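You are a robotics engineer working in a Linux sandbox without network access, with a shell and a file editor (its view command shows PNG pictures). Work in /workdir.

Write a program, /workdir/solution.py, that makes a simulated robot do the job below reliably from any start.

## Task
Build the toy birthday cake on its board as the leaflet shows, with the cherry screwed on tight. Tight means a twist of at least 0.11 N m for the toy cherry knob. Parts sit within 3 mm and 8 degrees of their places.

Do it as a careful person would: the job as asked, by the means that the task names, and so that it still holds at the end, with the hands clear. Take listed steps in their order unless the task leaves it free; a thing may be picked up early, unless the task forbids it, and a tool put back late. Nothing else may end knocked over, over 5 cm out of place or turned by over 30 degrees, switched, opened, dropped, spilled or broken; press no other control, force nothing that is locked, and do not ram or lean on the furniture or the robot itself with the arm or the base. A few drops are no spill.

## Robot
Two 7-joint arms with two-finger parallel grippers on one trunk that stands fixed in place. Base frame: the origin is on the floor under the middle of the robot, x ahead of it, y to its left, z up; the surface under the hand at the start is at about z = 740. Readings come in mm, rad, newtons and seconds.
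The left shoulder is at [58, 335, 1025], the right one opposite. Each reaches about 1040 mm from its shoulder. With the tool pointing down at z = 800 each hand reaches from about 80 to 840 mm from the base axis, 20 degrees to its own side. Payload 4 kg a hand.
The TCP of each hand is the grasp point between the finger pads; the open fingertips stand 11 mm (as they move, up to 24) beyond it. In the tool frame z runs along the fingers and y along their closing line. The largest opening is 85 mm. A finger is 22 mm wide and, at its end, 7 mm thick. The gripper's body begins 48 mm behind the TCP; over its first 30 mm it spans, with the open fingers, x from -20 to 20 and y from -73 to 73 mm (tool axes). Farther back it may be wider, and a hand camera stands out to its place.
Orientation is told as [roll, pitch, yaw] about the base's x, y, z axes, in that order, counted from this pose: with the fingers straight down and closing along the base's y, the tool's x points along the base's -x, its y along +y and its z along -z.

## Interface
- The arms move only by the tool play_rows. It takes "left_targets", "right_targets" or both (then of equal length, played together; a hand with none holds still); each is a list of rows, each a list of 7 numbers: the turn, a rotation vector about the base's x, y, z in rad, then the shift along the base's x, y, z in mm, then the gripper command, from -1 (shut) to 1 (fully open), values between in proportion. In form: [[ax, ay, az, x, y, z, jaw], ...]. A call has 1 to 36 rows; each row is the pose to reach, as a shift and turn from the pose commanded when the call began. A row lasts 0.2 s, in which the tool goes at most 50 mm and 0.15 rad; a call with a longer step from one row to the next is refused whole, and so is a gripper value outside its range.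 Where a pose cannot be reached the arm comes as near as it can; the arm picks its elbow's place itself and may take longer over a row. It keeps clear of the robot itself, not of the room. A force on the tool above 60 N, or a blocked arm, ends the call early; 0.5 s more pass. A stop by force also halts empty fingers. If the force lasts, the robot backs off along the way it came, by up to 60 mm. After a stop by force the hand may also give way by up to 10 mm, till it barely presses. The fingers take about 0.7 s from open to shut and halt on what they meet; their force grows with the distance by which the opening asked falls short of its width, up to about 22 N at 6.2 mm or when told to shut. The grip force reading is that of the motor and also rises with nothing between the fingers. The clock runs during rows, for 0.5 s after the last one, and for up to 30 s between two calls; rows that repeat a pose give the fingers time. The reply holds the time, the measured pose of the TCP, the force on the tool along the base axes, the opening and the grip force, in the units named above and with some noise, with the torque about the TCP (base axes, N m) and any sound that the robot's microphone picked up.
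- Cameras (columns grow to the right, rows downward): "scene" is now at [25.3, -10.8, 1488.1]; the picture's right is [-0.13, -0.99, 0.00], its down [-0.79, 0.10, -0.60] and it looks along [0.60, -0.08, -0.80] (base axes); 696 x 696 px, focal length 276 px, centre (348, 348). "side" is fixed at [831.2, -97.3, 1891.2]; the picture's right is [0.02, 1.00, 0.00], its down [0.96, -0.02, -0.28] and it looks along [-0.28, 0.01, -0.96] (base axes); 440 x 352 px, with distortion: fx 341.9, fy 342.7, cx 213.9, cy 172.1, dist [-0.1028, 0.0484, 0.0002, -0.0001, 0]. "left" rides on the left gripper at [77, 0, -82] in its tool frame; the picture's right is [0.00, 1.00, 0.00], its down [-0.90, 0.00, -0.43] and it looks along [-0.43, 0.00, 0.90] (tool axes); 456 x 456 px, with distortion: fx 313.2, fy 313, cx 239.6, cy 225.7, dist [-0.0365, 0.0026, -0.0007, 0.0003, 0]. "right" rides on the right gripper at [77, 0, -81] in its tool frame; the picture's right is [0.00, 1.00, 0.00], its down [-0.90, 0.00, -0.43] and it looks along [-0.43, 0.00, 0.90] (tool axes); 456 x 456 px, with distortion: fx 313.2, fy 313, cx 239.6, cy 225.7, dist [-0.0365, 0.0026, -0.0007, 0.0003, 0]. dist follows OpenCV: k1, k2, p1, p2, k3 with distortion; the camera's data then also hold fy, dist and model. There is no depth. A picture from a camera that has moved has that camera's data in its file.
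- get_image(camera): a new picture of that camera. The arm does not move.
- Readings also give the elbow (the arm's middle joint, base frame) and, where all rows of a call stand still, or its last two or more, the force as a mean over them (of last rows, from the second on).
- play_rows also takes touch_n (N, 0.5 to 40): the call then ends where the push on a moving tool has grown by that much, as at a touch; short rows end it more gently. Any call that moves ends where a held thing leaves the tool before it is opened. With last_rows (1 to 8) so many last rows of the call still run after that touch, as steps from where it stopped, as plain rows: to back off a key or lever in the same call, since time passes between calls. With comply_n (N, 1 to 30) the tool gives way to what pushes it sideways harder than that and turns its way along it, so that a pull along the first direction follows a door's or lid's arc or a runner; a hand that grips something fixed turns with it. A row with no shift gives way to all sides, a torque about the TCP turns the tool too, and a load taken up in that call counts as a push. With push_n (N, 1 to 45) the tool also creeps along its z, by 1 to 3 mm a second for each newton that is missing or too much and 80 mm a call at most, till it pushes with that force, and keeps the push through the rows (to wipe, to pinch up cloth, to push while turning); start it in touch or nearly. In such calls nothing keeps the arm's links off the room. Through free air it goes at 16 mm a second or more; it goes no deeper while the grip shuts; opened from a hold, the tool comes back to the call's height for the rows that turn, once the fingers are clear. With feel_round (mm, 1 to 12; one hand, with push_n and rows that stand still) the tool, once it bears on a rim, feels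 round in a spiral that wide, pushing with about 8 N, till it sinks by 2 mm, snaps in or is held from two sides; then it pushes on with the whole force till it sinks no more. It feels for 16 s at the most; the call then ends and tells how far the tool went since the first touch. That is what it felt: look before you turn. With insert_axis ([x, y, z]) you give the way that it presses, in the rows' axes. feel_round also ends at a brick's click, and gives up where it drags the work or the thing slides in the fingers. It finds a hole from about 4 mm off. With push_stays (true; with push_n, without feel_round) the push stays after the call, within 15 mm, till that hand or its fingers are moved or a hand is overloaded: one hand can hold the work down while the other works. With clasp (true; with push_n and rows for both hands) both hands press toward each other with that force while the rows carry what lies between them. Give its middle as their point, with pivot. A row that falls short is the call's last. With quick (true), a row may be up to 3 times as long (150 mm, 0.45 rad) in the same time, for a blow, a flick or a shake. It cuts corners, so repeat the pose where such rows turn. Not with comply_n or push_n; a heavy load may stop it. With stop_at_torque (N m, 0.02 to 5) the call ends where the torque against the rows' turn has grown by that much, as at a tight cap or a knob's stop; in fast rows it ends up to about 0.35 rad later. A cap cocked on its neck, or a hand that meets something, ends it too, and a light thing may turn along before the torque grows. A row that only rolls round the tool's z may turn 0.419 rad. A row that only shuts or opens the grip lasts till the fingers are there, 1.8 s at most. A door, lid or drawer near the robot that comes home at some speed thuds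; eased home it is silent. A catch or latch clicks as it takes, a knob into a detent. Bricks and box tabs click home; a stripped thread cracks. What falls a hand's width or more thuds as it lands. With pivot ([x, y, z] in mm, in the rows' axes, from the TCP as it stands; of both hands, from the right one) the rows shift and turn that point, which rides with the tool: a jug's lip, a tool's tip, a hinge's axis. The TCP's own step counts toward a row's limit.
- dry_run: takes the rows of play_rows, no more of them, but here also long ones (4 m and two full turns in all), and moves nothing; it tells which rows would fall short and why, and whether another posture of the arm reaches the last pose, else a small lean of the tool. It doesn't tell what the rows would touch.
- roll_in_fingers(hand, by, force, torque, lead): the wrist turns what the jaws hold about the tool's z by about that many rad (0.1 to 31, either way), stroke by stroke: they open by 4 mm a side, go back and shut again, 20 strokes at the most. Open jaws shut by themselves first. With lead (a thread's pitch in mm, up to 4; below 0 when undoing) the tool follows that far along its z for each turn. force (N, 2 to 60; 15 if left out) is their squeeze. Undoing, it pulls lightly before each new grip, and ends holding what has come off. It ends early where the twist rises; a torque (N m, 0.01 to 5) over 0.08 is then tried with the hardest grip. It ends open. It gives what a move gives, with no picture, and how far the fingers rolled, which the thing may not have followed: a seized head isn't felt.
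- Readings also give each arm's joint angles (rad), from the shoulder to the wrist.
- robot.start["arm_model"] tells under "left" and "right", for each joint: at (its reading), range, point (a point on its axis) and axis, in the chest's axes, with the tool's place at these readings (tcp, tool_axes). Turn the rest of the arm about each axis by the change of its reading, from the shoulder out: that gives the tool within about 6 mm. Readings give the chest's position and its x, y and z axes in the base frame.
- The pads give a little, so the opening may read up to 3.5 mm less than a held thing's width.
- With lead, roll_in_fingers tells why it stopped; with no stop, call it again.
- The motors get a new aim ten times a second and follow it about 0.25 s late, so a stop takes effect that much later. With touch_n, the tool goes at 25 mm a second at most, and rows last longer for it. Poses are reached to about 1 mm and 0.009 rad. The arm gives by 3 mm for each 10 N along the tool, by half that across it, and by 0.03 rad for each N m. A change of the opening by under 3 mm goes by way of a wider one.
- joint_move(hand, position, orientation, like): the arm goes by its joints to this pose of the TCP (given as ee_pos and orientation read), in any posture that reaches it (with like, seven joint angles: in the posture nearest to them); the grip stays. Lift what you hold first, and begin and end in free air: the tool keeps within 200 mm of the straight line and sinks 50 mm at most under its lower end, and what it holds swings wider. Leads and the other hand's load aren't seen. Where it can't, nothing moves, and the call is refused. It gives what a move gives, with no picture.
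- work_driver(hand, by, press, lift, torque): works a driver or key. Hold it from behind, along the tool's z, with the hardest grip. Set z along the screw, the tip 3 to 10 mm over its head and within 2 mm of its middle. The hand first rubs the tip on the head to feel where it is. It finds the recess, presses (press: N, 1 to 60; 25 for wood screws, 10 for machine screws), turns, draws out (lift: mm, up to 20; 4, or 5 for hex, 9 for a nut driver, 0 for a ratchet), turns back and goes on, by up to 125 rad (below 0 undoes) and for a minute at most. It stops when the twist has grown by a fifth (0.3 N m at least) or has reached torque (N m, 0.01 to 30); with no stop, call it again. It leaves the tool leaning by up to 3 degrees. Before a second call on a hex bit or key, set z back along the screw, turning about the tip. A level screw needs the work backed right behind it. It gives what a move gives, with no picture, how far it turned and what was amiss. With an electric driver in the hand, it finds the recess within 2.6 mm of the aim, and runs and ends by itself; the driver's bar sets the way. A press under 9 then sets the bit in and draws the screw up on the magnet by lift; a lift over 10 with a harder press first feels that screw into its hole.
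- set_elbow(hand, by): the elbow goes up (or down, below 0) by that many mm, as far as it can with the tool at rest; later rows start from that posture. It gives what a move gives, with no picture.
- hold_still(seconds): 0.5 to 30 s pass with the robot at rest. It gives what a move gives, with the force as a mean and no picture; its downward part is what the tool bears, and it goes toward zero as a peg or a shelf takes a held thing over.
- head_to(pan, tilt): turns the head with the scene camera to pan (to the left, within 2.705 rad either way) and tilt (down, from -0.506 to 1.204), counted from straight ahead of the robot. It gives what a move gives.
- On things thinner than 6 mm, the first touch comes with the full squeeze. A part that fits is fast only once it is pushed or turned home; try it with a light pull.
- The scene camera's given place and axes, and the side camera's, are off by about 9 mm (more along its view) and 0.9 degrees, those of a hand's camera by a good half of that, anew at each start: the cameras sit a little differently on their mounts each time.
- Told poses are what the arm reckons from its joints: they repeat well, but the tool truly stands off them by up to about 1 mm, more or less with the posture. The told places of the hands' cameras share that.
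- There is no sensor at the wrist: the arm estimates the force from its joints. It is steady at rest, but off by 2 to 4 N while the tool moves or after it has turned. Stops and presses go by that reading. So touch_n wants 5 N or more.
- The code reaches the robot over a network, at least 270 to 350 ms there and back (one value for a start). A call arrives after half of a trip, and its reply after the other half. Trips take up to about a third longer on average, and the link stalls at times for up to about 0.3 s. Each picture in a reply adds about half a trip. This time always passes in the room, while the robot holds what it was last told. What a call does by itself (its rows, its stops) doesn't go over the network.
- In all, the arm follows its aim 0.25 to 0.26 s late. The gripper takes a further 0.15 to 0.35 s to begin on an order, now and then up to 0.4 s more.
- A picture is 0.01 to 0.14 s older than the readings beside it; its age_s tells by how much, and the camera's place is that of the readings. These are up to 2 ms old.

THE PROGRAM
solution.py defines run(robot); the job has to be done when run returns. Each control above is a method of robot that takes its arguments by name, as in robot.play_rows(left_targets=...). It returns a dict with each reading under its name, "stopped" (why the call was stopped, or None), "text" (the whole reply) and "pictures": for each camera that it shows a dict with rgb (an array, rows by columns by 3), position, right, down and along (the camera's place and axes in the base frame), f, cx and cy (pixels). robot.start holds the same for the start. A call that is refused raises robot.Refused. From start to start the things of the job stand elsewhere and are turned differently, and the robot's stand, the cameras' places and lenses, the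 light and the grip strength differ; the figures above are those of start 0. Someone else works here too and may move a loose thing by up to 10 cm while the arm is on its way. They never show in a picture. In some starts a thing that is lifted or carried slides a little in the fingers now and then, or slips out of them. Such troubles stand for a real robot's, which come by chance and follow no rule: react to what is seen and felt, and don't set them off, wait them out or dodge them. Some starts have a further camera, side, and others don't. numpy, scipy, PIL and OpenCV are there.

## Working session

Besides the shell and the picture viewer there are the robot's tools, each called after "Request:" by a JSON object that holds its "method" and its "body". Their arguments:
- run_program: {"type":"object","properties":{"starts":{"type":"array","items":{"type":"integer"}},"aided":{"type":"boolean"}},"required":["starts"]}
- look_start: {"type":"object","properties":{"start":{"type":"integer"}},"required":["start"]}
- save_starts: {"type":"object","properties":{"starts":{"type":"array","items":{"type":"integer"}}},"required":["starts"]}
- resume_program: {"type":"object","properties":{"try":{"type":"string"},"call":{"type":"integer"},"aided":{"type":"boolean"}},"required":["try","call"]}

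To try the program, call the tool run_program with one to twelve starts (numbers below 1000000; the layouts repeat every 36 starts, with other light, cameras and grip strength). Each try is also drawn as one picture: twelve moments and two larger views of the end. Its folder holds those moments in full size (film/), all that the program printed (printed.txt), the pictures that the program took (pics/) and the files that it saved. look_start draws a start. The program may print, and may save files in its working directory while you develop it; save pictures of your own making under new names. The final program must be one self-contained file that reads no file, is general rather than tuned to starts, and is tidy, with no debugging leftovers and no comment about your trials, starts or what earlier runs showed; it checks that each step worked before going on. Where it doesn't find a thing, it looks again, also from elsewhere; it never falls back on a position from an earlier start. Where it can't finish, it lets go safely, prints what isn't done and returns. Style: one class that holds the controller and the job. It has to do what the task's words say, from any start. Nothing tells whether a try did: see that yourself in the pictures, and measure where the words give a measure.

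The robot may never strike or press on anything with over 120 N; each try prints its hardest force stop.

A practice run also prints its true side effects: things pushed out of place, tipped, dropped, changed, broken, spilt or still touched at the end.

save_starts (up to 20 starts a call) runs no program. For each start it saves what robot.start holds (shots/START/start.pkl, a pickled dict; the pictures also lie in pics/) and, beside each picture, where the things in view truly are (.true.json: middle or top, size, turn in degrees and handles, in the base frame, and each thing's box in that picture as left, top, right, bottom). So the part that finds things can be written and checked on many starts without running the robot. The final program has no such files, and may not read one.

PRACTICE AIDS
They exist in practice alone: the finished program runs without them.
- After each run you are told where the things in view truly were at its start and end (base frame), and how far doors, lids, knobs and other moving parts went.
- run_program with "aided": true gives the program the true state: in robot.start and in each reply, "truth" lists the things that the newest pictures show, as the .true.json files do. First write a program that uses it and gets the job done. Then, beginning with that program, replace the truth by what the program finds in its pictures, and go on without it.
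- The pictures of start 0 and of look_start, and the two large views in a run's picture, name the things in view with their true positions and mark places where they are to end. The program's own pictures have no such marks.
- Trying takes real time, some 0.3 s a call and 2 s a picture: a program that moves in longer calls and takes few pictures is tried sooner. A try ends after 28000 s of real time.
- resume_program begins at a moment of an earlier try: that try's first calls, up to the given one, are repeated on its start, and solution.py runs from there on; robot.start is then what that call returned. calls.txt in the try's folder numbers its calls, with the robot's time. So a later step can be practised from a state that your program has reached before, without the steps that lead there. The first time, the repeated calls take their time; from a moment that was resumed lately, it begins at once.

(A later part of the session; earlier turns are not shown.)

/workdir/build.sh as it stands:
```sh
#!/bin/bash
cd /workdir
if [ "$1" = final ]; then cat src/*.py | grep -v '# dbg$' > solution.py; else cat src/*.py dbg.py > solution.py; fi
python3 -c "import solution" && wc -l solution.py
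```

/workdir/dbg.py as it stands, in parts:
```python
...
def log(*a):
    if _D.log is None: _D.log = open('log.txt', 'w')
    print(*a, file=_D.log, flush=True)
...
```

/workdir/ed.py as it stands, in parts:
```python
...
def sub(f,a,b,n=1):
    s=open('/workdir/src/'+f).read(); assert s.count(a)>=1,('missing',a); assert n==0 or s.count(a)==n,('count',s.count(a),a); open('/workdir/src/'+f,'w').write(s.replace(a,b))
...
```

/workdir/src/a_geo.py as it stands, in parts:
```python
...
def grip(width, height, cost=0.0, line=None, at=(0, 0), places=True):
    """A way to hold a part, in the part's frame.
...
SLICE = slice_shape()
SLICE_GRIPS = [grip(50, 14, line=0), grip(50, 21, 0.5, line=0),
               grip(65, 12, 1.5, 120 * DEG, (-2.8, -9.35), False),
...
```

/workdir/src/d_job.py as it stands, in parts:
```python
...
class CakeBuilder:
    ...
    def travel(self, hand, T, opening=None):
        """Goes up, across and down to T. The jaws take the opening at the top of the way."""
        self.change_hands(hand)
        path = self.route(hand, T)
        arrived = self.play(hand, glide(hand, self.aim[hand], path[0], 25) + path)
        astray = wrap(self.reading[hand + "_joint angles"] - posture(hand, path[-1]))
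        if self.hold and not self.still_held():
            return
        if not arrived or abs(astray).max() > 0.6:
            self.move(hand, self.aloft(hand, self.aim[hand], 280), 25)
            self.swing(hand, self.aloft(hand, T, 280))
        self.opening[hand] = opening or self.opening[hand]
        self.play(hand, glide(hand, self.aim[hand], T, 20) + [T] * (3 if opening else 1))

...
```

```bash
cd /workdir && ./build.sh && cat dev.py ed.py grid.py && nproc && free -g
```

```text
1454 solution.py
import glob,json,sys,time,pickle
for f in sorted(glob.glob('/workdir/src/*.py')): exec(compile(open(f).read(),f,'exec'))
np.set_printoptions(suppress=True,precision=2,linewidth=200)
def load(f):
    d=json.load(open(f[:-4]+'.json')); d['rgb']=cv2.imread(f)[...,::-1].copy(); return d
def pics(run,h): return [f for f in sorted(glob.glob(f'/workdir/runs/{run}/pics/*_{h}.png'),key=lambda f:int(f.split('/')[-1].split('_')[0])) if '/000_' not in f]
BOARDS={13:(686,8),22:(622,-80),5:(614,-56),15:(646,60),34:(622,148),3:(594,60)}
def draw(v,items,sc=2,gamma=.7):
    im=cv2.resize((255*(np.clip(v.tone**2-10,0,255)/255)**gamma).astype('u1')[...,::-1],None,fx=sc,fy=sc,interpolation=cv2.INTER_CUBIC)
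    for sh,T,*o in items:
        for p in outline(v,sh,T,held=True).pixels: cv2.circle(im,tuple(int(x) for x in (p+.5)*sc),0 if sc<1.5 else 1,o[0] if o else (0,255,0),-1)
    return im
def sheet(ims,cols,f='/workdir/v/a.png'):
    ims=list(ims)
    while len(ims)%cols: ims.append(ims[0]*0)
    cv2.imwrite(f,np.vstack([np.hstack(ims[i:i+cols]) for i in range(0,len(ims),cols)]))
def survey(s,h):
    c=pickle.load(open('/workdir/v/cal.pkl','rb'))[s,h]
    vs=[mount(view_of(load(f),85.2),c.fix) for f in pics(f'005_start{s}',h)]; t=table_tint(vs,c.board)
    return [paint(v,t) for v in vs],c.board
PAL=dict(blue=(255,80,0),red=(0,0,255),pink=(200,130,255),yellow=(0,200,255),white=(255,255,255),brown=(20,50,110),table=(60,120,60))
def cmap(v):
    im=np.zeros((*v.hand.shape,3),'u1')
    for k,m in v.colours.items(): im[m]=PAL[k]
    return im
def truth(s):
    out=[]
    for t in json.load(open(f'/workdir/shots/{s%36}/pics/000_scene.true.json'))['things']:
        n=[k for k in KINDS if all(w in t['name'] for w in k.split())][0]; c=np.array(t['centre'],float)
        if 'slice' in n: c[:2]+=2.5*np.array([np.cos(t['yaw']*DEG),np.sin(t['yaw']*DEG)])
        out.append((n,c,t['yaw']))
    return out
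def crop(v,p,items,half=45,size=240,cm=False):
    c=project(v,p); sc=size/(2*half*scale_at(v,p)); M=np.array([[sc,0,size/2-sc*c[0]],[0,sc,size/2-sc*c[1]]])
    src=cmap(v) if cm else (255*(np.clip(v.tone**2-10,0,255)/255)**.7).astype('u1')[...,::-1]
    im=cv2.warpAffine(np.ascontiguousarray(src),M,(size,size),flags=cv2.INTER_NEAREST if cm else cv2.INTER_CUBIC)
    for sh,T,*o in items:
        for q in outline(v,sh,T,held=True).pixels: cv2.circle(im,tuple(int(x+.5) for x in M@[*q,1]),1,o[0] if o else (0,255,0),-1)
    return im
NAMES=['chocolate slice']*3+['pink slice']*3+['core','sponge disc','jam disc','cream disc','sponge disc','icing disc','cherry']+['berry']*3+['candle']*3
def judge(s,names,res):
    tr=truth(s); out=[]
    for n,r in zip(names,res):
        if r is None: out.append(n[:4]+':NONE'); continue
        m=middle_of(r.kind,r.pose); d,nm=min((norm(c[:2]-m[:2]),nm) for nm,c,y in tr)
        out.append('%s %.2f/%d%s:%s'%(n[:3],r.belief,len(r.views),'L%d'%(lean_of(r.pose)/DEG) if lean_of(r.pose)>.8 else 'z%d'%round(r.pose[2,3]-740) if n=='candle' else '',('%.0f'%d if nm==n else 'WRONG'+nm[:4]) if d<15 else '(%d,%d)'%tuple(m[:2])))
    return ' | '.join(out)
import re
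def sub(f,a,b,n=1):
    s=open('/workdir/src/'+f).read(); assert s.count(a)>=1,('missing',a); assert n==0 or s.count(a)==n,('count',s.count(a),a); open('/workdir/src/'+f,'w').write(s.replace(a,b))
def fn(f,name,new):
    s=open('/workdir/src/'+f).read()
    m=re.search(r'^( *)def '+name+r'\(',s,re.M); assert m,name
    ind=len(m.group(1)); e=re.compile(r'\n+(?=^ {0,%d}[^ \n])|\n*\Z'%ind,re.M).search(s,s.index('\n',m.end()))
    new=new.strip('\n')
    open('/workdir/src/'+f,'w').write(s[:m.start()]+(new+s[e.start():] if new else s[e.end():]))
import sys,cv2,numpy as np,glob
# grid.py run cols scale crop n n n
run,cols,sc,crop=sys.argv[1],int(sys.argv[2]),float(sys.argv[3]),sys.argv[4]
run=glob.glob(f'runs/{run}*')[0]
ims=[]
for n in sys.argv[5:]:
    f=glob.glob(f'{run}/pics/{int(n):03d}_*.png')[0]; im=cv2.imread(f)
    if crop!='-':
        a,b,c,d=map(int,crop.split(',')); im=im[b:d,a:c]
    if 'scene' not in f: im=im[::-1,::-1]
    im=cv2.resize(im,None,fx=sc,fy=sc,interpolation=cv2.INTER_CUBIC if sc>1 else cv2.INTER_AREA); cv2.putText(im,n,(3,15),0,.5,(0,255,255),1); ims.append(im)
while len(ims)%cols: ims.append(ims[0]*0)
cv2.imwrite('v/a.png',np.vstack([np.hstack(ims[i:i+cols]) for i in range(0,len(ims),cols)]))
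2
               total        used        free      shared  buff/cache   available
Mem:               3           0           3           0           0           3
Swap:              0           0           0
```

Request:
{"method": "run_program", "body": {"starts": [0,5]}}

```text
start 0: the program crashed; ended at 179 s after 72 calls; force stops 0; side effects: cake slice0 is still touched; picture: runs/009_start0/film.png
truly, at the start (base frame, mm): chocolate toy slice middle [489.0, 141.0, 758.0], turned 114.0 degrees; pink toy slice middle [411.0, -269.0, 758.0], turned 111.0 degrees; chocolate toy slice middle [664.0, 273.0, 758.0], turned -12.0 degrees; pink toy slice middle [550.0, -247.0, 758.0], turned 143.0 degrees; chocolate toy slice middle [603.0, 122.0, 758.0], turned 75.0 degrees; pink toy slice middle [570.0, 329.0, 758.0], turned -172.0 degrees; six-sided toy cake core middle [659.0, -561.0, 793.0], turned -180.0 degrees; toy sponge disc middle [613.0, -382.0, 747.0], turned -70.0 degrees; toy jam disc middle [570.0, -504.0, 744.0], turned 135.0 degrees; toy cream disc middle [822.0, -287.0, 744.0], turned 179.0 degrees; toy sponge disc middle [719.0, -300.0, 747.0], turned 15.0 degrees; toy icing disc middle [432.0, -365.0, 746.0], turned -148.0 degrees; toy berry middle [682.0, 134.0, 761.0], turned 109.0 degrees; toy candle middle [746.0, 274.0, 783.0], turned -89.0 degrees; toy berry middle [468.0, 275.0, 761.0], turned 0.0 degrees; toy candle middle [747.0, 194.0, 783.0], turned -89.0 degrees
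truly, at the end (base frame, mm): chocolate toy slice middle [664.0, -25.0, 789.0], turned 30.0 degrees; pink toy slice middle [411.0, -269.0, 758.0], turned 111.0 degrees; chocolate toy slice middle [664.0, 273.0, 758.0], turned -12.0 degrees; pink toy slice middle [550.0, -247.0, 758.0], turned 143.0 degrees; chocolate toy slice middle [603.0, 122.0, 758.0], turned 75.0 degrees; pink toy slice middle [570.0, 329.0, 758.0], turned -172.0 degrees; six-sided toy cake core middle [659.0, -561.0, 793.0], turned -180.0 degrees; toy sponge disc middle [613.0, -382.0, 747.0], turned -70.0 degrees; toy jam disc middle [570.0, -504.0, 744.0], turned 135.0 degrees; toy cream disc middle [822.0, -287.0, 744.0], turned 179.0 degrees; toy sponge disc middle [719.0, -300.0, 747.0], turned 15.0 degrees; toy icing disc middle [432.0, -365.0, 746.0], turned -148.0 degrees; toy berry middle [682.0, 134.0, 761.0], turned 109.0 degrees; toy candle middle [746.0, 274.0, 783.0], turned -89.0 degrees; toy berry middle [468.0, 275.0, 761.0], turned 0.0 degrees; toy candle middle [747.0, 194.0, 783.0], turned -89.0 degrees
Traceback (most recent call last):
  File "solution.py", line 1423, in run
    CakeBuilder(robot).run()
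    ~~~~~~~~~~~~~~~~~~~~~~^^
  File "solution.py", line 882, in run
    self.install(part)
    ~~~~~~~~~~~~^^^^^^
  File "solution.py", line 1151, in install
    elif self.insert(part) and self.seated(part, taking.hand):
         ~~~~~~~~~~~^^^^^^
  File "solution.py", line 1343, in insert
    log("  left %.1f" % left, "SNAG" * (left >= 4.5))  # dbg
                              ~~~~~~~^~~~~~~~~~~~~~~
TypeError: can't multiply sequence by non-int of type 'numpy.bool'

start 5: the program crashed; ended at 182 s after 74 calls; force stops 0; side effects: cake slice2 is still touched; picture: runs/009_start5/film.png
truly, at the start (base frame, mm): chocolate toy slice middle [418.0, -4.0, 758.0], turned -114.0 degrees; pink toy slice middle [416.0, -118.0, 758.0], turned 67.0 degrees; chocolate toy slice middle [604.0, 256.0, 758.0], turned 8.0 degrees; pink toy slice middle [492.0, -231.0, 758.0], turned 64.0 degrees; chocolate toy slice middle [615.0, 115.0, 758.0], turned 102.0 degrees; pink toy slice middle [394.0, 112.0, 758.0], turned -84.0 degrees; six-sided toy cake core middle [459.0, -332.0, 793.0], turned -9.0 degrees; toy sponge disc middle [713.0, -366.0, 747.0], turned 87.0 degrees; toy jam disc middle [647.0, -247.0, 744.0], turned -176.0 degrees; toy cream disc middle [899.0, -415.0, 744.0], turned 158.0 degrees; toy sponge disc middle [758.0, -239.0, 747.0], turned -32.0 degrees; toy icing disc middle [758.0, -540.0, 746.0], turned -177.0 degrees; toy berry middle [643.0, 208.0, 751.0], turned -45.0 degrees; toy candle middle [725.0, 285.0, 783.0], turned -90.0 degrees; toy berry middle [775.0, 104.0, 761.0], turned 132.0 degrees; toy candle middle [725.0, 205.0, 783.0], turned -90.0 degrees
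truly, at the end (base frame, mm): chocolate toy slice middle [418.0, -4.0, 758.0], turned -114.0 degrees; pink toy slice middle [416.0, -118.0, 758.0], turned 67.0 degrees; chocolate toy slice middle [664.0, -24.0, 790.0], turned 30.0 degrees; pink toy slice middle [492.0, -231.0, 758.0], turned 64.0 degrees; chocolate toy slice middle [615.0, 115.0, 758.0], turned 102.0 degrees; pink toy slice middle [394.0, 112.0, 758.0], turned -84.0 degrees; six-sided toy cake core middle [459.0, -332.0, 793.0], turned -9.0 degrees; toy sponge disc middle [713.0, -366.0, 747.0], turned 87.0 degrees; toy jam disc middle [647.0, -247.0, 744.0], turned -176.0 degrees; toy cream disc middle [899.0, -415.0, 744.0], turned 158.0 degrees; toy sponge disc middle [758.0, -239.0, 747.0], turned -32.0 degrees; toy icing disc middle [758.0, -540.0, 746.0], turned -177.0 degrees; toy berry middle [643.0, 208.0, 751.0], turned -46.0 degrees; toy candle middle [725.0, 285.0, 783.0], turned -90.0 degrees; toy berry middle [775.0, 104.0, 761.0], turned 132.0 degrees; toy candle middle [725.0, 205.0, 783.0], turned -90.0 degrees
Traceback (most recent call last):
  File "solution.py", line 1423, in run
    CakeBuilder(robot).run()
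    ~~~~~~~~~~~~~~~~~~~~~~^^
  File "solution.py", line 882, in run
    self.install(part)
    ~~~~~~~~~~~~^^^^^^
  File "solution.py", line 1151, in install
    elif self.insert(part) and self.seated(part, taking.hand):
         ~~~~~~~~~~~^^^^^^
  File "solution.py", line 1343, in insert
    log("  left %.1f" % left, "SNAG" * (left >= 4.5))  # dbg
                              ~~~~~~~^~~~~~~~~~~~~~~
TypeError: can't multiply sequence by non-int of type 'numpy.bool'
```

```bash
cd /workdir && sed -i 's/"SNAG" \* (left >= 4.5)/"SNAG" * int(left >= 4.5)/' src/d_job.py && ./build.sh && cut -c1-170 runs/009_start0/log.txt | tail -75; grep -v '^      ' runs/009_start5/log.txt; grep -h '>>' runs/009_*/log.txt | cut -c1-250 | head
```

```text
1454 solution.py
      . 67.6 l 4 [ 710.1  389.3 1043.7] e [ 0.3 -0.1 -0.2] F [ 0.2 -3.9  2.1] Tz 0.53 gap 85.2
      pic p7 left 85.2
      . 71.1 l 9 [ 524.9  366.5 1041.6] e [-0.8 -0.6  0.2] F [ 3.  -4.   0.2] Tz 0.36 gap 85.2
      . 72.7 l 4 [ 524.9  366.5 1041.6] e [-0.3 -0.4 -0.1] F [ 2.7 -4.   0.3] Tz 0.34 gap 85.2
      pic p8 left 85.2
      . 76.5 l 10 [ 330.  450. 1050.] e [-0.7  0.2 -0.3] F [ 2.  -3.4  0.9] Tz 0.29 gap 85.2
      . 77.5 l 1 [ 329.8  450.1 1049.9] e [ 0.1  0.  -0.2] F [ 1.8 -3.8  0. ] Tz 0.28 gap 85.2
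  swing left [ 330.  450. 1050.] [-0.1  0.2  0. ] None
      . 81.6 l 2 [ 330.  450. 1050.] e [-0.3  0.2  0. ] F [ 1.4 -3.4  0.9] Tz 0.24 gap 85.2
      . 86.9 r 22 [552.6  -5.8 916.7] e [-0.4  0.1  0.2] F [ 1.6 -0.9  1.4] Tz -0.02 gap 85.2
      . 88.6 r 4 [552.6  -5.8 916.7] e [0.1 0.4 0.2] F [ 0.8 -1.6  2.3] Tz -0.03 gap 85.2
      pic p9 right 85.2
      . 93.9 r 19 [590.2 -64.2 993.7] e [ 0.2 -0.9  0.5] F [ 2.  -1.2  2.3] Tz 0.22 gap 85.2
      . 95.6 r 4 [590.2 -64.2 993.7] e [0.  0.8 0.1] F [ 2.8 -0.8  2.2] Tz 0.26 gap 85.2
      pic p10 right 85.2
      . 100.9 r 19 [ 614.5 -129.3  916.7] e [-0.   0.3 -0.7] F [3.5 0.  3. ] Tz 0.23 gap 85.2
      . 102.6 r 4 [ 614.5 -129.3  916.7] e [ 0.1  0.3 -0.2] F [ 3.4 -0.2  3.3] Tz 0.17 gap 85.2
      pic p11 right 85.2
calibrated right 0.793030325221551 [619.4 -50.6 739.9] 29.912754323192118 [ 3.2 -0.7  6.9]
      . 111.5 r 23 [ 670.6 -196.1  986.6] e [-0.1 -0.3 -0.2] F [ 4.  -0.5  2.6] Tz -0.13 gap 85.2
      . 113.7 r 7 [ 689.3 -218.5 1009.9] e [-0.5  0.1 -0.9] F [2.6 0.5 2.3] Tz -0.08 gap 85.2
      . 115.4 r 4 [ 689.3 -218.5 1009.9] e [0.2 0.2 0.3] F [2.2 0.5 2.9] Tz -0.1 gap 85.2
      pic p12 right 85.2
      . 119.2 r 11 [ 492.6 -115.4 1034.3] e [-0.2 -0.5  0.2] F [ 3.4 -3.5  1.6] Tz 0.27 gap 85.2
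      . 120.8 r 4 [ 492.6 -115.4 1034.3] e [0.3 0.8 0.3] F [ 2.7 -2.9  0.9] Tz 0.22 gap 85.2
      pic p13 right 85.2
      . 124.5 r 11 [ 718.2 -200.3 1043.2] e [ 0.7  0.3 -0.2] F [ 2.4 -0.8  5.3] Tz 0.05 gap 85.2
      . 126.2 r 4 [ 718.2 -200.3 1043.2] e [ 0.1  0.3 -0.2] F [ 2.1 -2.1  4.5] Tz 0.1 gap 85.2
      pic p14 right 85.2
      . 129.9 r 11 [ 710.1 -449.5 1043.2] e [-0.4 -0.2 -0.1] F [ 2.7 -0.7  2. ] Tz -0.03 gap 85.2
      . 131.6 r 4 [ 710.1 -449.5 1043.2] e [-0.2 -0.2  0.1] F [ 2.8 -0.9  2.7] Tz 0.0 gap 85.2
      pic p15 right 85.2
      . 135.0 r 9 [ 524.9 -426.7 1041.1] e [ 0.6 -0.1  0.4] F [ 2.6 -1.   3.1] Tz 0.11 gap 85.2
      . 136.7 r 4 [ 524.9 -426.7 1041.1] e [ 0.3 -0.1 -0. ] F [ 2.5 -1.3  1.7] Tz 0.12 gap 85.2
      pic p16 right 85.2
  found chocolate slice 0.76 8 [487.5 141.9 740.1] 0
  found chocolate slice 0.71 6 [664.4 273.7 740. ] 0
  found chocolate slice 0.72 8 [603.2 123.4 739.9] 0
  found pink slice 0.9 2 [ 409.5 -267.8  740. ] 0
  found pink slice 0.87 10 [ 548.1 -245.9  740.2] 0
  found pink slice 0.71 5 [566.9 328.7 740.1] 0
  found core 0.79 4 [ 658.2 -560.4  739.9] 0
  found sponge disc 0.82 6 [ 612.2 -382.5  740. ] 0
  found jam disc 0.81 4 [ 569.8 -503.6  740. ] 0
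  found cream disc 0.78 5 [ 821.7 -287.7  739.9] 0
  found sponge disc 0.75 7 [ 718.3 -299.6  740. ] 0
  found icing disc 0.81 3 [ 430.7 -365.2  740. ] 0
  found cherry 0.89 5 [ 757.6 -368.   739.9] 0
  found berry 0.76 3 [468.1 274.8 739.9] 0
  found berry 0.73 4 [782.6 404.7 739.9] 0
  found berry 0.71 6 [680.9 134.7 739.9] 0
  found candle 0.81 5 [745.4 274.9 746.2] 0
  found candle 0.77 5 [746.4 194.2 746.2] 0
  found candle 0.66 7 [747.6 115.1 745.5] 0
      state 1 wall 133 cpu 22
===== chocolate slice 136.7
      state 2 wall 133 cpu 22
  plan 0.2 (direct 0.2) ('right', 0) 0 [487.5 141.9 740.1] pick 0.0 
      . 156.6 r 22 [487.5 141.9 889.9] e [-0.3  0.2 -0.5] F [ 2.3 -0.7  5.1] Tz 0.03 gap 85.2
      . 158.8 r 7 [487.5 141.9 825.3] e [ 0.3  0.  -0.1] F [ 1.7 -1.6  3.8] Tz 0.12 gap 85.2
      pic p17 right 85.2
  confirm p17 sup 0.87 bel 0.84 seen 1.00 [ 0.2 -0.3 -0. ]
      . 161.2 r 2 [487.7 141.6 825.2] e [0.1 0.4 0.1] F [ 1.9 -0.9  4. ] Tz 0.1 gap 64.0
      . 164.3 r 11 [487.7 141.6 775.2] e [ 0.  -0.5  0.3] F [1.3 0.  0.1] Tz -0.07 gap 64.0 8
      . 166.0 r 2 [487.7 141.4 775.3] e [ 0.  -0.5  0.7] F [ 1.3 -0.6  0.6] Tz -0.1 gap 50.0
      . 168.0 r 6 [487.7 141.6 825.2] e [0.1 0.2 1. ] F [ 2.1 -1.2 -2.6] Tz -0.23 gap 50.0
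  setting 0.2
      . 172.1 r 16 [665.2 -23.8 879.9] e [-0.7 -0.4 -0.9] F [-1.6 -1.9 -1.7] Tz -0.13 gap 50.0
      . 173.8 r 4 [665.2 -23.8 835.9] e [0.1 0.7 1. ] F [ 1.3 -1.6 -0.6] Tz -0.21 gap 50.0
      pic p18 right 50.0
  hold 0.52 [-0.6 -0.7  0.2] -0.1 0.84 [-0.3 -1.6  0.2] -0.4 SLIPPED
  board p18 sup 0.89 seen 0.37 [ 0.1 -0.1 -0. ]
      . 175.7 r 1 [664.  -24.7 823.1] e [ 0.7 -0.2 -0. ] F [ 2.  -0.7 -0.5] Tz -0.12 gap 50.0
      . 177.7 r 5 [664.  -24.7 807.1] e [0.3 0.3 8. ] F [-1.3  0.8 -0.5] Tz -0.07 gap 50.0 7 >> stopped in row 5 (right hand): the force on the tool changed by as much as
      . 179.1 r 3 [664.  -24.7 807.1] e [-0.4 -0.7 -0.1] F [-0.3  2.9  0.3] Tz 0.03 gap 50.0 12
  swing left [ 330.  450. 1050.] [-0.2 -0.2  0.4] None
  swing right [ 330. -450. 1050.] [ 0.  -0.1  0.4] None
  swing left [ 539.6  -93.4 1020. ] [ 0.2 -0.   0.5] None
calibrated left 0.7182767034200895 [620.4 -49.7 740.4] 30.38108769928059 [ 0.6 -0.4 -4. ]
  swing left [ 330.  450. 1050.] [ 0.3 -0.2 -0.4] None
calibrated right 0.7372701482103072 [619.4 -49.3 740.3] 30.47813071815525 [ 5.4 -5.6 -0.3]
  found chocolate slice 0.68 6 [605.6 257.4 740.2] 0
  found chocolate slice 0.62 6 [417.3  -6.  740.1] 0
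  found chocolate slice 0.59 8 [615.  117.5 740.2] 0
  found pink slice 0.72 4 [392.3 109.3 740.2] 0
  found pink slice 0.62 8 [ 493.4 -229.2  740.2] 0
  found pink slice 0.8 5 [ 416.8 -117.4  740.2] 0
  found core 0.59 4 [ 458.6 -332.6  740.4] 0
  found sponge disc 0.46 6 [ 712.4 -364.6  740.4] 0
  found jam disc 0.61 10 [ 647.7 -246.4  740.4] 0
  found cream disc 0.53 4 [ 899.7 -412.4  740.4] 0
  found sponge disc 0.63 8 [ 758.3 -238.   740.5] 0
  found icing disc 0.67 2 [ 758.4 -539.1  740.3] 0
  found cherry 0.58 4 [ 507.4 -417.9  740.4] 0
  found berry 0.55 6 [521.8 181.4 740.3] 0
  found berry 0.54 8 [628.  194.2 756. ] 101
  found berry 0.49 7 [775.  104.6 740.3] 0
  found candle 0.69 5 [724.9 286.3 745.8] 0
  found candle 0.59 7 [725.1 206.1 746.1] 0
  found candle 0.45 8 [722.2 126.2 747.1] 0
===== chocolate slice 135.2
  plan 0.2 (direct 0.2) ('left', 0) -7 [605.6 257.4 740.2] pick 0.0 
  confirm p17 sup 0.86 bel 0.85 seen 1.00 [-0.1 -0.6 -0.1]
  setting 0.2
  hold 0.40 [-1.  -0.6  0.1] -0.2 0.67 [-0.4 -1.5 -0.1] 0.7 SLIPPED
  board p18 sup 0.79 seen 0.48 [ 0.8 -0.3 -0.3]
      . 177.7 r 5 [664.  -24.7 807.1] e [0.3 0.3 8. ] F [-1.3  0.8 -0.5] Tz -0.07 gap 50.0 7 >> stopped in row 5 (right hand): the force on the tool changed by as much as was asked; the commanded pose now lies on the row's line, as far along as t
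      . 180.2 l 5 [664.6 -23.3 807.2] e [ 0.2 -0.3  7.7] F [-1.3 -1.2 -0.4] Tz 0.14 gap 50.1 7 >> stopped in row 5 (left hand): the force on the tool changed by as much as was asked; the commanded pose now lies on the row's line, as far along as th
```

```bash
cd /workdir && ls runs/009_start0 runs/009_start0/film | head -60; tail -5 runs/009_start0/calls.txt | cut -c1-400; head -30 runs/009_start5/log.txt | cut -c1-200; python3 -c "
import cv2,numpy as np
a=[cv2.resize(cv2.imread(f'runs/009_start{s}/p18.jpg'),(700,700)) for s in (0,5)]
cv2.imwrite('v/a.png',np.hstack(a))"
```

```text
runs/009_start0:
calls.txt
film
film.png
log.txt
p17.jpg
p18.jpg
pics
printed.txt
solution.py
states.pkl

runs/009_start0/film:
00_0s.png
01_14s.png
02_28s.png
03_43s.png
04_55s.png
05_66s.png
06_82s.png
07_94s.png
08_111s.png
09_126s.png
10_166s.png
11_179s.png
68 173.8 s play_rows
69 174.2 s get_image
70 175.7 s play_rows
71 177.7 s play_rows
72 179.1 s play_rows
  swing left [ 330.  450. 1050.] [-0.2 -0.2  0.4] None
  swing right [ 330. -450. 1050.] [ 0.  -0.1  0.4] None
      . 21.4 l 20 [619.3  19.4 916.3] e [ 0.2  0.6 -0.6] F [-2.6  1.8  2.5] Tz -0.12 gap 85.1
      . 23.0 l 4 [619.3  19.4 916.3] e [ 0.   0.2 -0.4] F [-2.5  1.8  2.7] Tz -0.11 gap 85.1
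      pic p1 left 85.1
      . 28.2 l 19 [585.5 -41.3 993.3] e [-0.1  0.4 -0.3] F [-4.2  2.3  3.6] Tz -0.14 gap 85.1
      . 29.9 l 4 [585.5 -41.3 993.3] e [ 0.   0.5 -0.3] F [-4.5  2.4  3.4] Tz -0.18 gap 85.1
      pic p2 left 85.1
      . 35.2 l 19 [539.6 -93.4 916.3] e [-0.2 -0.  -0.2] F [1.  0.4 1.3] Tz -0.01 gap 85.1
      . 37.2 l 5 [ 539.5  -93.4 1020. ] e [ 0.1 -0.   0.3] F [-1.2  1.9  0.4] Tz -0.31 gap 85.1
  swing left [ 539.6  -93.4 1020. ] [ 0.2 -0.   0.5] None
      . 42.8 l 9 [539.6 -93.4 916.3] e [-0.9 -0.2 -0.4] F [-1.1  2.2  0.1] Tz -0.19 gap 85.1
      pic p3 left 85.1
calibrated left 0.7182767034200895 [620.4 -49.7 740.4] 30.38108769928059 [ 0.6 -0.4 -4. ]
      . 49.6 l 13 [ 689.3  158.3 1010.3] e [-0.4 -0.2 -0.2] F [-2.2  0.8  0.9] Tz -0.26 gap 85.1
      . 51.3 l 4 [ 689.3  158.3 1010.3] e [ 0.4 -0.1 -0.1] F [-2.   1.6  1.6] Tz -0.21 gap 85.1
      pic p4 left 85.1
      . 55.0 l 11 [ 492.6   55.2 1034.8] e [-0.4  0.4 -0.1] F [-4.5  2.2  3.1] Tz -0.1 gap 85.1
      . 56.6 l 4 [ 492.6   55.2 1034.8] e [-0.1  0.6 -0.2] F [-4.6  2.3  1.6] Tz -0.1 gap 85.1
      pic p5 left 85.1
      . 60.3 l 11 [ 718.2  140.2 1043.7] e [ 0.6 -0.2  0.2] F [-5.  2.  4.] Tz -0.38 gap 85.1
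      . 62.0 l 4 [ 718.2  140.2 1043.7] e [-0.  -0.3 -0.2] F [-4.6  2.8  3.9] Tz -0.44 gap 85.1
      pic p6 left 85.1
      . 65.8 l 11 [ 710.1  389.3 1043.7] e [-0.3 -0.4  0.1] F [-4.1  2.8  3. ] Tz -0.55 gap 85.1
      . 67.4 l 4 [ 710.1  389.3 1043.7] e [-0.3  0.1 -0.4] F [-4.5  3.4  3.2] Tz -0.59 gap 85.1
      pic p7 left 85.1
      . 70.7 l 9 [ 524.9  366.5 1041.6] e [-0.   0.3  0. ] F [-3.9  2.6  2.4] Tz -0.29 gap 85.1
      . 72.3 l 4 [ 524.9  366.5 1041.6] e [-0.2  0.3  0.2] F [-4.8  3.2  2.4] Tz -0.39 gap 85.1
      pic p8 left 85.1
      . 75.9 l 10 [ 330.  450. 1050.] e [-0.2 -0.1 -0.3] F [-4.2  4.3  2.4] Tz -0.29 gap 85.1
```

View /workdir/v/a.png

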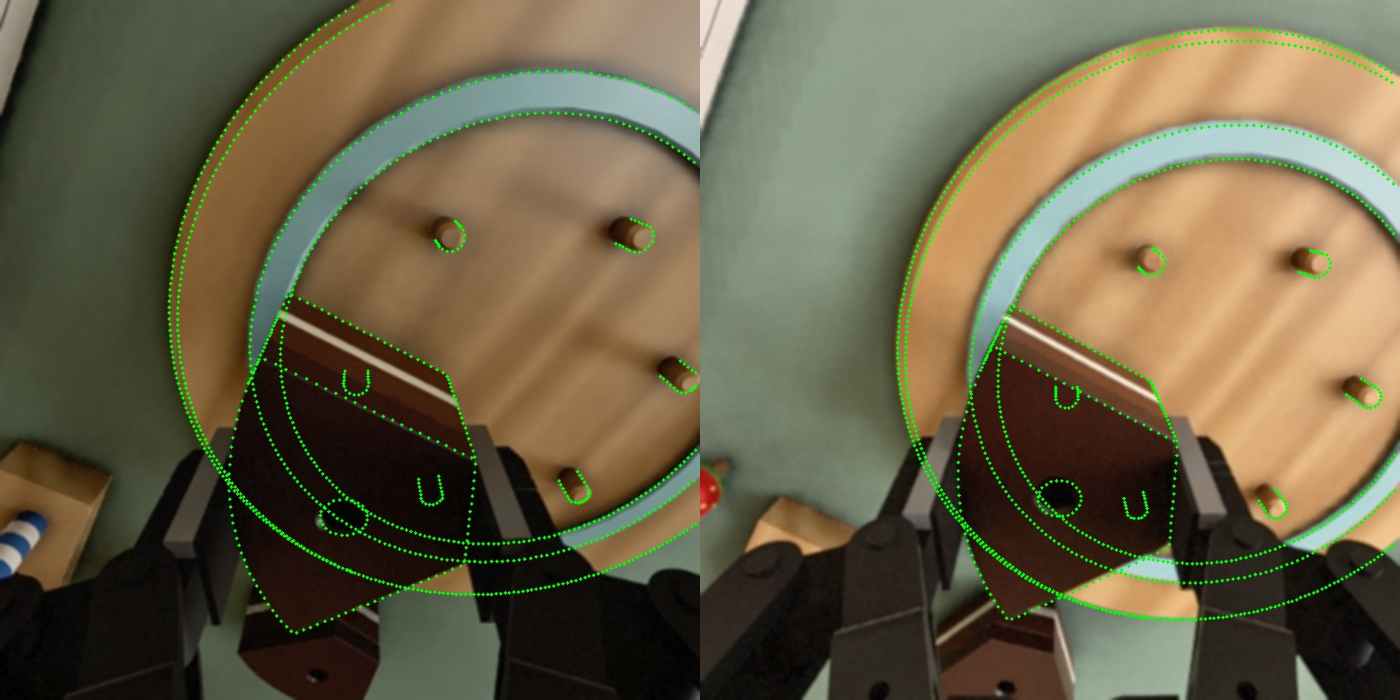

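```bash
cd /workdir && python3 - <<'E'
from ed import *
sub('a_geo.py','SLICE_GRIPS = [grip(50, 14, line=0), grip(50, 21, 0.5, line=0),','SLICE_GRIPS = [grip(50, 14, 0, 0, (-1.55, 0)), grip(50, 21, 0.5, 0, (-1.55, 0)),')
sub('d_job.py','''        if not arrived or abs(astray).max() > 0.6:
''','''        if not arrived or abs(astray).max() > 0.6:
            log("  astray", arrived, astray.round(2).tolist())  # dbg
''')
E
sed -i 's/x\[:150\]/x[:28] + ".." + x[150:400]/' dbg.py; ./build.sh
```

```text
1455 solution.py
```

Request:
{"method": "run_program", "body": {"starts": [0,5]}}

```text
start 0: the program ran to its end; ended at 944 s after 450 calls; force stops 0; side effects: none; picture: runs/010_start0/film.png
truly, at the start (base frame, mm): chocolate toy slice middle [489.0, 141.0, 758.0], turned 114.0 degrees; pink toy slice middle [411.0, -269.0, 758.0], turned 111.0 degrees; chocolate toy slice middle [664.0, 273.0, 758.0], turned -12.0 degrees; pink toy slice middle [550.0, -247.0, 758.0], turned 143.0 degrees; chocolate toy slice middle [603.0, 122.0, 758.0], turned 75.0 degrees; pink toy slice middle [570.0, 329.0, 758.0], turned -172.0 degrees; six-sided toy cake core middle [659.0, -561.0, 793.0], turned -180.0 degrees; toy sponge disc middle [613.0, -382.0, 747.0], turned -70.0 degrees; toy jam disc middle [570.0, -504.0, 744.0], turned 135.0 degrees; toy cream disc middle [822.0, -287.0, 744.0], turned 179.0 degrees; toy sponge disc middle [719.0, -300.0, 747.0], turned 15.0 degrees; toy icing disc middle [432.0, -365.0, 746.0], turned -148.0 degrees; toy berry middle [682.0, 134.0, 761.0], turned 109.0 degrees; toy candle middle [746.0, 274.0, 783.0], turned -89.0 degrees; toy berry middle [468.0, 275.0, 761.0], turned 0.0 degrees; toy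 candle middle [747.0, 194.0, 783.0], turned -89.0 degrees
truly, at the end (base frame, mm): chocolate toy slice middle [665.0, -24.0, 788.0], turned 30.0 degrees; pink toy slice middle [620.0, 1.0, 788.0], turned 90.0 degrees; chocolate toy slice middle [620.0, -101.0, 788.0], turned -90.0 degrees; pink toy slice middle [576.0, -76.0, 788.0], turned -150.0 degrees; chocolate toy slice middle [575.0, -24.0, 788.0], turned 150.0 degrees; pink toy slice middle [664.0, -76.0, 788.0], turned -30.0 degrees; six-sided toy cake core middle [620.0, -50.0, 823.0], turned -151.0 degrees; toy sponge disc middle [521.0, 130.0, 747.0], turned 60.0 degrees; toy jam disc middle [570.0, -504.0, 744.0], turned 135.0 degrees; toy cream disc middle [822.0, -287.0, 744.0], turned 179.0 degrees; toy sponge disc middle [719.0, -300.0, 747.0], turned 15.0 degrees; toy icing disc middle [432.0, -365.0, 746.0], turned -148.0 degrees; toy berry middle [682.0, 134.0, 761.0], turned 109.0 degrees; toy candle middle [746.0, 274.0, 783.0], turned -89.0 degrees; toy berry middle [468.0, 275.0, 761.0], turned 0.0 degrees; toy candle middle [747.0, 194.0, 783.0], turned -89.0 degrees
Stopped: a sponge disc could not be set in its place
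Not done: sponge disc, jam disc, cream disc, sponge disc, icing disc, cherry, berry, berry, berry, candle, candle, candle, screwing the cherry tight

start 5: the program ran to its end; ended at 1144 s after 529 calls; force stops 1, the hardest at 60 N; side effects: none; picture: runs/010_start5/film.png
truly, at the start (base frame, mm): chocolate toy slice middle [418.0, -4.0, 758.0], turned -114.0 degrees; pink toy slice middle [416.0, -118.0, 758.0], turned 67.0 degrees; chocolate toy slice middle [604.0, 256.0, 758.0], turned 8.0 degrees; pink toy slice middle [492.0, -231.0, 758.0], turned 64.0 degrees; chocolate toy slice middle [615.0, 115.0, 758.0], turned 102.0 degrees; pink toy slice middle [394.0, 112.0, 758.0], turned -84.0 degrees; six-sided toy cake core middle [459.0, -332.0, 793.0], turned -9.0 degrees; toy sponge disc middle [713.0, -366.0, 747.0], turned 87.0 degrees; toy jam disc middle [647.0, -247.0, 744.0], turned -176.0 degrees; toy cream disc middle [899.0, -415.0, 744.0], turned 158.0 degrees; toy sponge disc middle [758.0, -239.0, 747.0], turned -32.0 degrees; toy icing disc middle [758.0, -540.0, 746.0], turned -177.0 degrees; toy berry middle [643.0, 208.0, 751.0], turned -45.0 degrees; toy candle middle [725.0, 285.0, 783.0], turned -90.0 degrees; toy berry middle [775.0, 104.0, 761.0], turned 132.0 degrees; toy candle middle [725.0, 205.0, 783.0], turned -90.0 degrees
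truly, at the end (base frame, mm): chocolate toy slice middle [620.0, -52.0, 788.0], turned 53.0 degrees; pink toy slice middle [569.0, -48.0, 788.0], turned 113.0 degrees; chocolate toy slice middle [540.0, -90.0, 788.0], turned 175.0 degrees; pink toy slice middle [561.0, -136.0, 788.0], turned -125.0 degrees; chocolate toy slice middle [613.0, -140.0, 788.0], turned -64.0 degrees; pink toy slice middle [642.0, -98.0, 788.0], turned -5.0 degrees; six-sided toy cake core middle [591.0, -94.0, 823.0], turned 53.0 degrees; toy sponge disc middle [590.0, -94.0, 845.0], turned 143.0 degrees; toy jam disc middle [591.0, -94.0, 824.0], turned -137.0 degrees; toy cream disc middle [591.0, -94.0, 833.0], turned -131.0 degrees; toy sponge disc middle [591.0, -94.0, 813.0], turned 9.0 degrees; toy icing disc middle [590.0, -94.0, 858.0], turned -108.0 degrees; toy berry middle [621.0, -51.0, 813.0], turned 112.0 degrees; toy candle middle [725.0, 285.0, 783.0], turned -90.0 degrees; toy berry middle [424.0, -94.0, 752.0], turned -36.0 degrees; toy candle middle [725.0, 205.0, 783.0], turned -90.0 degrees
Stopped: row 7 steps farther than a row can; nothing moved
Not done: berry, berry, candle, candle, candle
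```

```bash
cd /workdir; grep -v '^      ' runs/010_start0/log.txt | grep -v found | cut -c1-150 | head -150
```

```text
  swing left [ 330.  450. 1050.] [0.  0.1 0.2] None
  swing right [ 330. -450. 1050.] [ 0.5  0.3 -0.4] None
  astray True [-0.28, 0.11, -0.74, -0.03, 0.6, 0.18, -0.28]
  swing left [ 547.5 -101.2 1020. ] [-0.3  0.2  0.6] None
calibrated left 0.7571313618477867 [619.4 -49.5 740. ] 30.28397855260505 [ 1.4 -3.5 -8.7]
  astray True [0.66, -0.03, 0.63, 0.02, 0.03, -0.0, -0.03]
  swing left [ 330.  450. 1050.] [0.1 0.4 0.4] None
calibrated right 0.7884518900068783 [619.4 -50.7 739.6] 29.92135812109839 [ 3.1 -0.6  7. ]
===== chocolate slice 137.5
  plan 0.2 (direct 0.2) ('right', 0) 0 [487.6 142.3 739.7] pick 0.0 
  confirm p17 sup 0.88 bel 0.86 seen 1.00 [ 0.2 -0.8 -0. ]
  setting 0.2
  hold 0.84 [ 0.1 -0.1  0. ] 0.3 0.84 [ 0.2 -0.2  0.1] 0.5 
  board p18 sup 0.89 seen 0.38 [0.2 0.3 0.1]
  left 1.0 
  seated p19 sup 0.90 bel 0.90 seen 0.84 [ 0.3 -0.2 -0. ] lean 0.0 | sup 0.92 bel 0.92 seen 0.84 [ 0.2 -0.1 -0.4] lean 0.9 |
===== chocolate slice 185.7
  plan 0.2 (direct 0.2) ('left', 0) 0 [603.3 123.6 739.4] pick 0.0 
  confirm p20 sup 0.87 bel 0.86 seen 1.00 [-0.4  0.5 -0. ]
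  setting 0.2
  hold 0.85 [ 0.3 -0.2 -0. ] 0.3 0.86 [ 0.4 -0.2 -0.1] 0.4 
  board p21 sup 0.77 seen 0.43 [-0.1  0.9  0. ]
  left 0.9 
  seated p22 sup 0.92 bel 0.81 seen 0.82 [ 0.1 -0.3  0. ] lean 0.0 | sup 0.83 bel 0.73 seen 1.00 [0.6 0.2 0.5] lean 0.7 |
===== chocolate slice 225.3
  plan 2.0 (direct 2.0) ('left', 1) -22 [664.7 274.  739.6] pick 0.9 
  confirm p23 sup 0.87 bel 0.86 seen 1.00 [-0.4 -0.3  0. ]
  setting 0.5
  hold 0.82 [-0.4 -0.  -0. ] -0.4 0.83 [-0.7 -0.1  0.1] -0.8 
  board p24 sup 0.80 seen 0.52 [0.3 0.3 0. ]
  left 0.9 
  seated p25 sup 0.93 bel 0.91 seen 0.86 [0.1 0.7 0. ] lean 0.0 | sup 0.94 bel 0.92 seen 1.00 [0.1 0.9 0.7] lean 0.4 |
===== pink slice 258.4
  plan 0.7 (direct 0.7) ('right', 0) 0 [ 409.4 -267.9  739.7] pick 0.1 
  confirm p26 sup 0.96 bel 0.96 seen 1.00 [ 0.2 -0.2 -0. ]
  setting 0.7
  hold 0.92 [ 0.2 -0.2  0. ] 0.3 0.92 [ 0.3 -0.2  0.1] 0.5 
  board p27 sup 0.70 seen 0.42 [ 0.  -1.5 -0.1]
  left 0.5 
  seated p28 sup 0.96 bel 0.96 seen 0.80 [ 0.1 -0.4  0.1] lean 0.0 | sup 0.97 bel 0.97 seen 0.82 [ 0.4 -0.3  0.8] lean 0.2 |
===== pink slice 297.8
  plan 0.9 (direct 0.9) ('right', 0) 0 [ 548.  -245.9  739.8] pick 0.0 
  confirm p29 sup 0.96 bel 0.96 seen 1.00 [-0.2 -0.4 -0.1]
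  setting 1.1
  hold 0.93 [ 0.2 -0.1  0.2] 0.1 0.93 [ 0.1 -0.1  0.3] 0.2 
  board p30 sup 0.71 seen 0.36 [-0.4 -0.1 -0. ]
  left 1.1 
  seated p31 sup 0.95 bel 0.95 seen 0.80 [ 0.2 -0.   0.1] lean 0.0 | sup 0.96 bel 0.96 seen 0.82 [-0.2  0.7  0.9] lean 0.7 |
===== pink slice 329.7
  plan 7.2 (direct inf) ('left', 0) 0 [567.  329.1 739.7] pick 0.0 ('RELAY', array([380. ,   0. , 739.6]))
  confirm p32 sup 0.94 bel 0.89 seen 1.00 [ 0.2 -0.2  0.1]
  hold 0.93 [ 0.3 -0.1  0.1] 0.5 0.94 [ 0.3 -0.2  0.2] 0.6 
  plan 0.8 (direct 0.8) ('right', 0) 0 [380.3  -0.1 739.9] pick 0.0 
  confirm p34 sup 0.94 bel 0.94 seen 1.00 [-0.9 -1.   0. ]
  setting 0.8
  hold 0.92 [-0.3  0.  -0.1] 0.3 0.92 [-0.2  0.  -0.2] 0.5 
  board p35 sup 0.68 seen 0.34 [ 0.  -0.2 -0.2]
  left 0.7 
  seated p36 sup 0.91 bel 0.91 seen 0.80 [-0.   0.4  0.1] lean 0.0 | sup 0.95 bel 0.95 seen 0.82 [-0.5 -0.1  1.2] lean 0.2 |
===== core 412.7
  plan 0.0 (direct 0.0) ('right', 0) 0 [ 658.5 -560.5  739.6] pick 0.0 
  astray True [-0.24, 0.09, -0.67, -0.01, 0.56, 0.07, -0.27]
  swing right [ 658.5 -560.5 1019.6] [0.3 0.2 0.2] None
  confirm p37 sup 0.97 bel 0.95 seen 1.00 [-0.1 -0.1 -0.1]
  setting 0.0
  hold 0.73 [ 0.5 -0.1  0.1] 0.0 0.84 [-0.1 -0.2  2.5] 0.2 SLIPPED
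  board p38 sup 0.76 seen 0.62 [0.1 0.9 0. ]
  left 0.3 
  seated p39 sup 0.93 bel 0.93 seen 0.82 [ 0.6 -0.2 -0. ] lean 0.0 | sup 0.94 bel 0.94 seen 0.82 [ 0.3 -0.3 -0.2] lean 0.2 |
===== sponge disc 456.5
  plan 1.1 (direct 1.1) ('right', 0) -22 [ 612.4 -382.6  739.7] pick 0.4 
  confirm p40 sup 0.94 bel 0.93 seen 1.00 [0.1 0.4 0. ]
  setting 0.7
  hold 0.72 [ 0.3 -0.1 -0.1] -0.0 0.82 [-0.8 -0.   1.5] -2.9 SLIPPED
  board p41 sup 0.80 seen 0.54 [-0.2  0.2  0.2]
  host sup 0.87 seen 0.15 [ 0.3  0.  -0. ]
  setting -0.5
  hold 0.80 [ 0.   0.1 -0. ] 0.0 0.83 [ 0.2  0.1 -0.2] 0.6 
  board p42 sup 0.79 seen 0.54 [-0.2 -0.1 -0. ]
  host sup 0.78 seen 0.06 [ 0.3  0.1 -0. ]
  setting -0.5
  hold 0.82 [ 0.   0.1 -0. ] 0.0 0.86 [ 1.3  0.  -1.5] 6.1 
  board p43 sup 0.80 seen 0.54 [ 0.3  0.  -0.1]
  host sup 0.71 seen 0.09 [ 0.2  0.3 -0. ]
  setting -0.5
  hold 0.82 [-0.   0.1 -0. ] 0.0 0.83 [ 0.3  0.1 -0.3] 1.1 
  board p44 sup 0.80 seen 0.54 [ 0.  -0.3 -0.1]
  host sup 0.88 seen 0.07 [ 0.2  0.4 -0. ]
  hold 0.81 [-0.3  0.2  0. ] 0.0 0.86 [ 0.2 -0.2 -1.2] 2.6 
  plan 1.1 (direct 1.1) ('right', 0) -22 [460.   70.1 739.5] pick 0.4 
  astray True [-0.33, 0.1, -0.62, -0.02, 0.52, -0.06, -0.38]
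  swing right [ 461.6   67.  1019.6] [-0.5  0.2  0.4] None
  confirm p46 sup 0.91 bel 0.91 seen 1.00 [-0.3 -0.   0.1]
  setting 0.8
  hold 0.78 [0.4 0.  0.1] 0.1 0.85 [ 0.9  0.  -0.4] 4.1 
  board p47 sup 0.80 seen 0.54 [-0.1  0.3  0.2]
  host sup 0.94 seen 0.20 [ 0.   0.3 -0. ]
  setting -0.2
  hold 0.79 [ 0.1 -0.1  0.1] 0.0 0.83 [ 0.7 -0.1 -0.6] 4.5 
  board p48 sup 0.80 seen 0.54 [0.2 0.1 0.1]
  host sup 0.91 seen 0.19 [-0.3  0.  -0. ]
  setting -0.2
  hold 0.81 [-0.   0.   0.1] 0.0 0.83 [-0.7  0.1  0.8] -2.1 
  board p49 sup 0.78 seen 0.54 [-0.3 -0.2 -0.1]
  host sup 0.95 seen 0.15 [-0.4 -0.  -0. ]
  setting -0.2
  hold 0.77 [-0.2  0.2  0. ] 0.0 0.81 [-4.6 -0.2  1.7] -6.4 
  board p50 sup 0.81 seen 0.54 [ 0.1  0.1 -0. ]
  host sup 0.95 seen 0.17 [-0.3 -0.  -0. ]
  hold 0.83 [-0.1 -0.1 -0.4] -0.1 0.90 [ 0.5 -0.2 -1.1] 0.9 
  plan 1.1 (direct 1.1) ('right', 0) -22 [449.9  70.7 739.7] pick 0.4 
  confirm p52 sup 0.91 bel 0.91 seen 1.00 [-0.4 -0.   0. ]
  setting 0.7
  hold 0.79 [ 0.4 -0.1 -0.1] 0.1 0.82 [ 0.8 -0.1  0.1] 3.1 
  board p53 sup 0.80 seen 0.54 [-0.  -0.1  0. ]
  host sup 0.88 seen 0.15 [-0.4  0.  -0. ]
  setting -0.3
  hold 0.81 [ 0.1 -0.  -0. ] 0.1 0.84 [ 0.3 -0.1 -0.3] 1.4 
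  board p54 sup 0.79 seen 0.54 [ 0.1  0.  -0. ]
  host sup 0.97 seen 0.14 [-0.4  0.  -0. ]
  setting -0.3
  hold 0.83 [-0. -0. -0.] 0.1 0.85 [ 0.1 -0.  -0.2] 0.7 
  board p55 sup 0.83 seen 0.54 [ 0.2 -0.  -0.1]
  host sup 0.92 seen 0.15 [-0.5 -0.  -0. ]
  setting -0.2
  hold 0.87 [-0.  0. -0.] 0.1 0.88 [0.3 0.1 0. ] 2.8 
  board p56 sup 0.82 seen 0.54 [-0.1 -0.1 -0. ]
  host sup 0.92 seen 0.15 [-0.4 -0.  -0. ]
  hold 0.90 [ 0. -0.  0.] 0.1 0.92 [ 0.2 -0.  -0.1] 0.7 
  plan 1.1 (direct 1.1) ('right', 0) 22 [379.9 121.  740.2] pick 0.4 
  confirm p58 sup 0.93 bel 0.93 seen 1.00 [-0.3 -0.   0.1]
  setting 0.5
  hold 0.92 [ 0.4 -0.   0. ] 0.2 0.92 [ 0.3 -0.   0.1] 0.2 
  board p59 sup 0.72 seen 0.33 [ 0.3 -0.1  0.3]
  host sup 0.92 seen 0.73 [-0.   0.4 -0. ]
  setting -0.4
  hold 0.89 [ 0. -0.  0.] 0.0 0.89 [-0.  -0.   0.1] 0.0 
  board p60 sup 0.75 seen 0.32 [ 0.  -0.2  0.1]
  host sup 0.93 seen 0.73 [-0.2  0.6 -0. ]
  setting -0.4
  hold 0.88 [-0.  0. -0.] -0.0 0.89 [-0. -0.  0.] -0.0 
  board p61 sup 0.78 seen 0.32 [ 0. -0. -0.]
  host sup 0.93 seen 0.73 [-0.   0.5 -0. ]
  setting -0.4
  hold 0.89 [ 0.  0. -0.] -0.0 0.90 [-0.   0.   0.1] -0.1 
  board p62 sup 0.77 seen 0.32 [ 0.   0.3 -0.2]
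  host sup 0.93 seen 0.71 [-0.   0.3 -0. ]
  astray True [0.39, 0.07, 0.69, 0.02, -0.45, 0.21, 0.3]
  swing right [ 470.4   96.6 1019.6] [ 0.4 -0.4  0.1] None
  hold 0.91 [0.  0.1 0. ] 0.1 0.91 [-0.1  0.1  0.2] -0.0 
```

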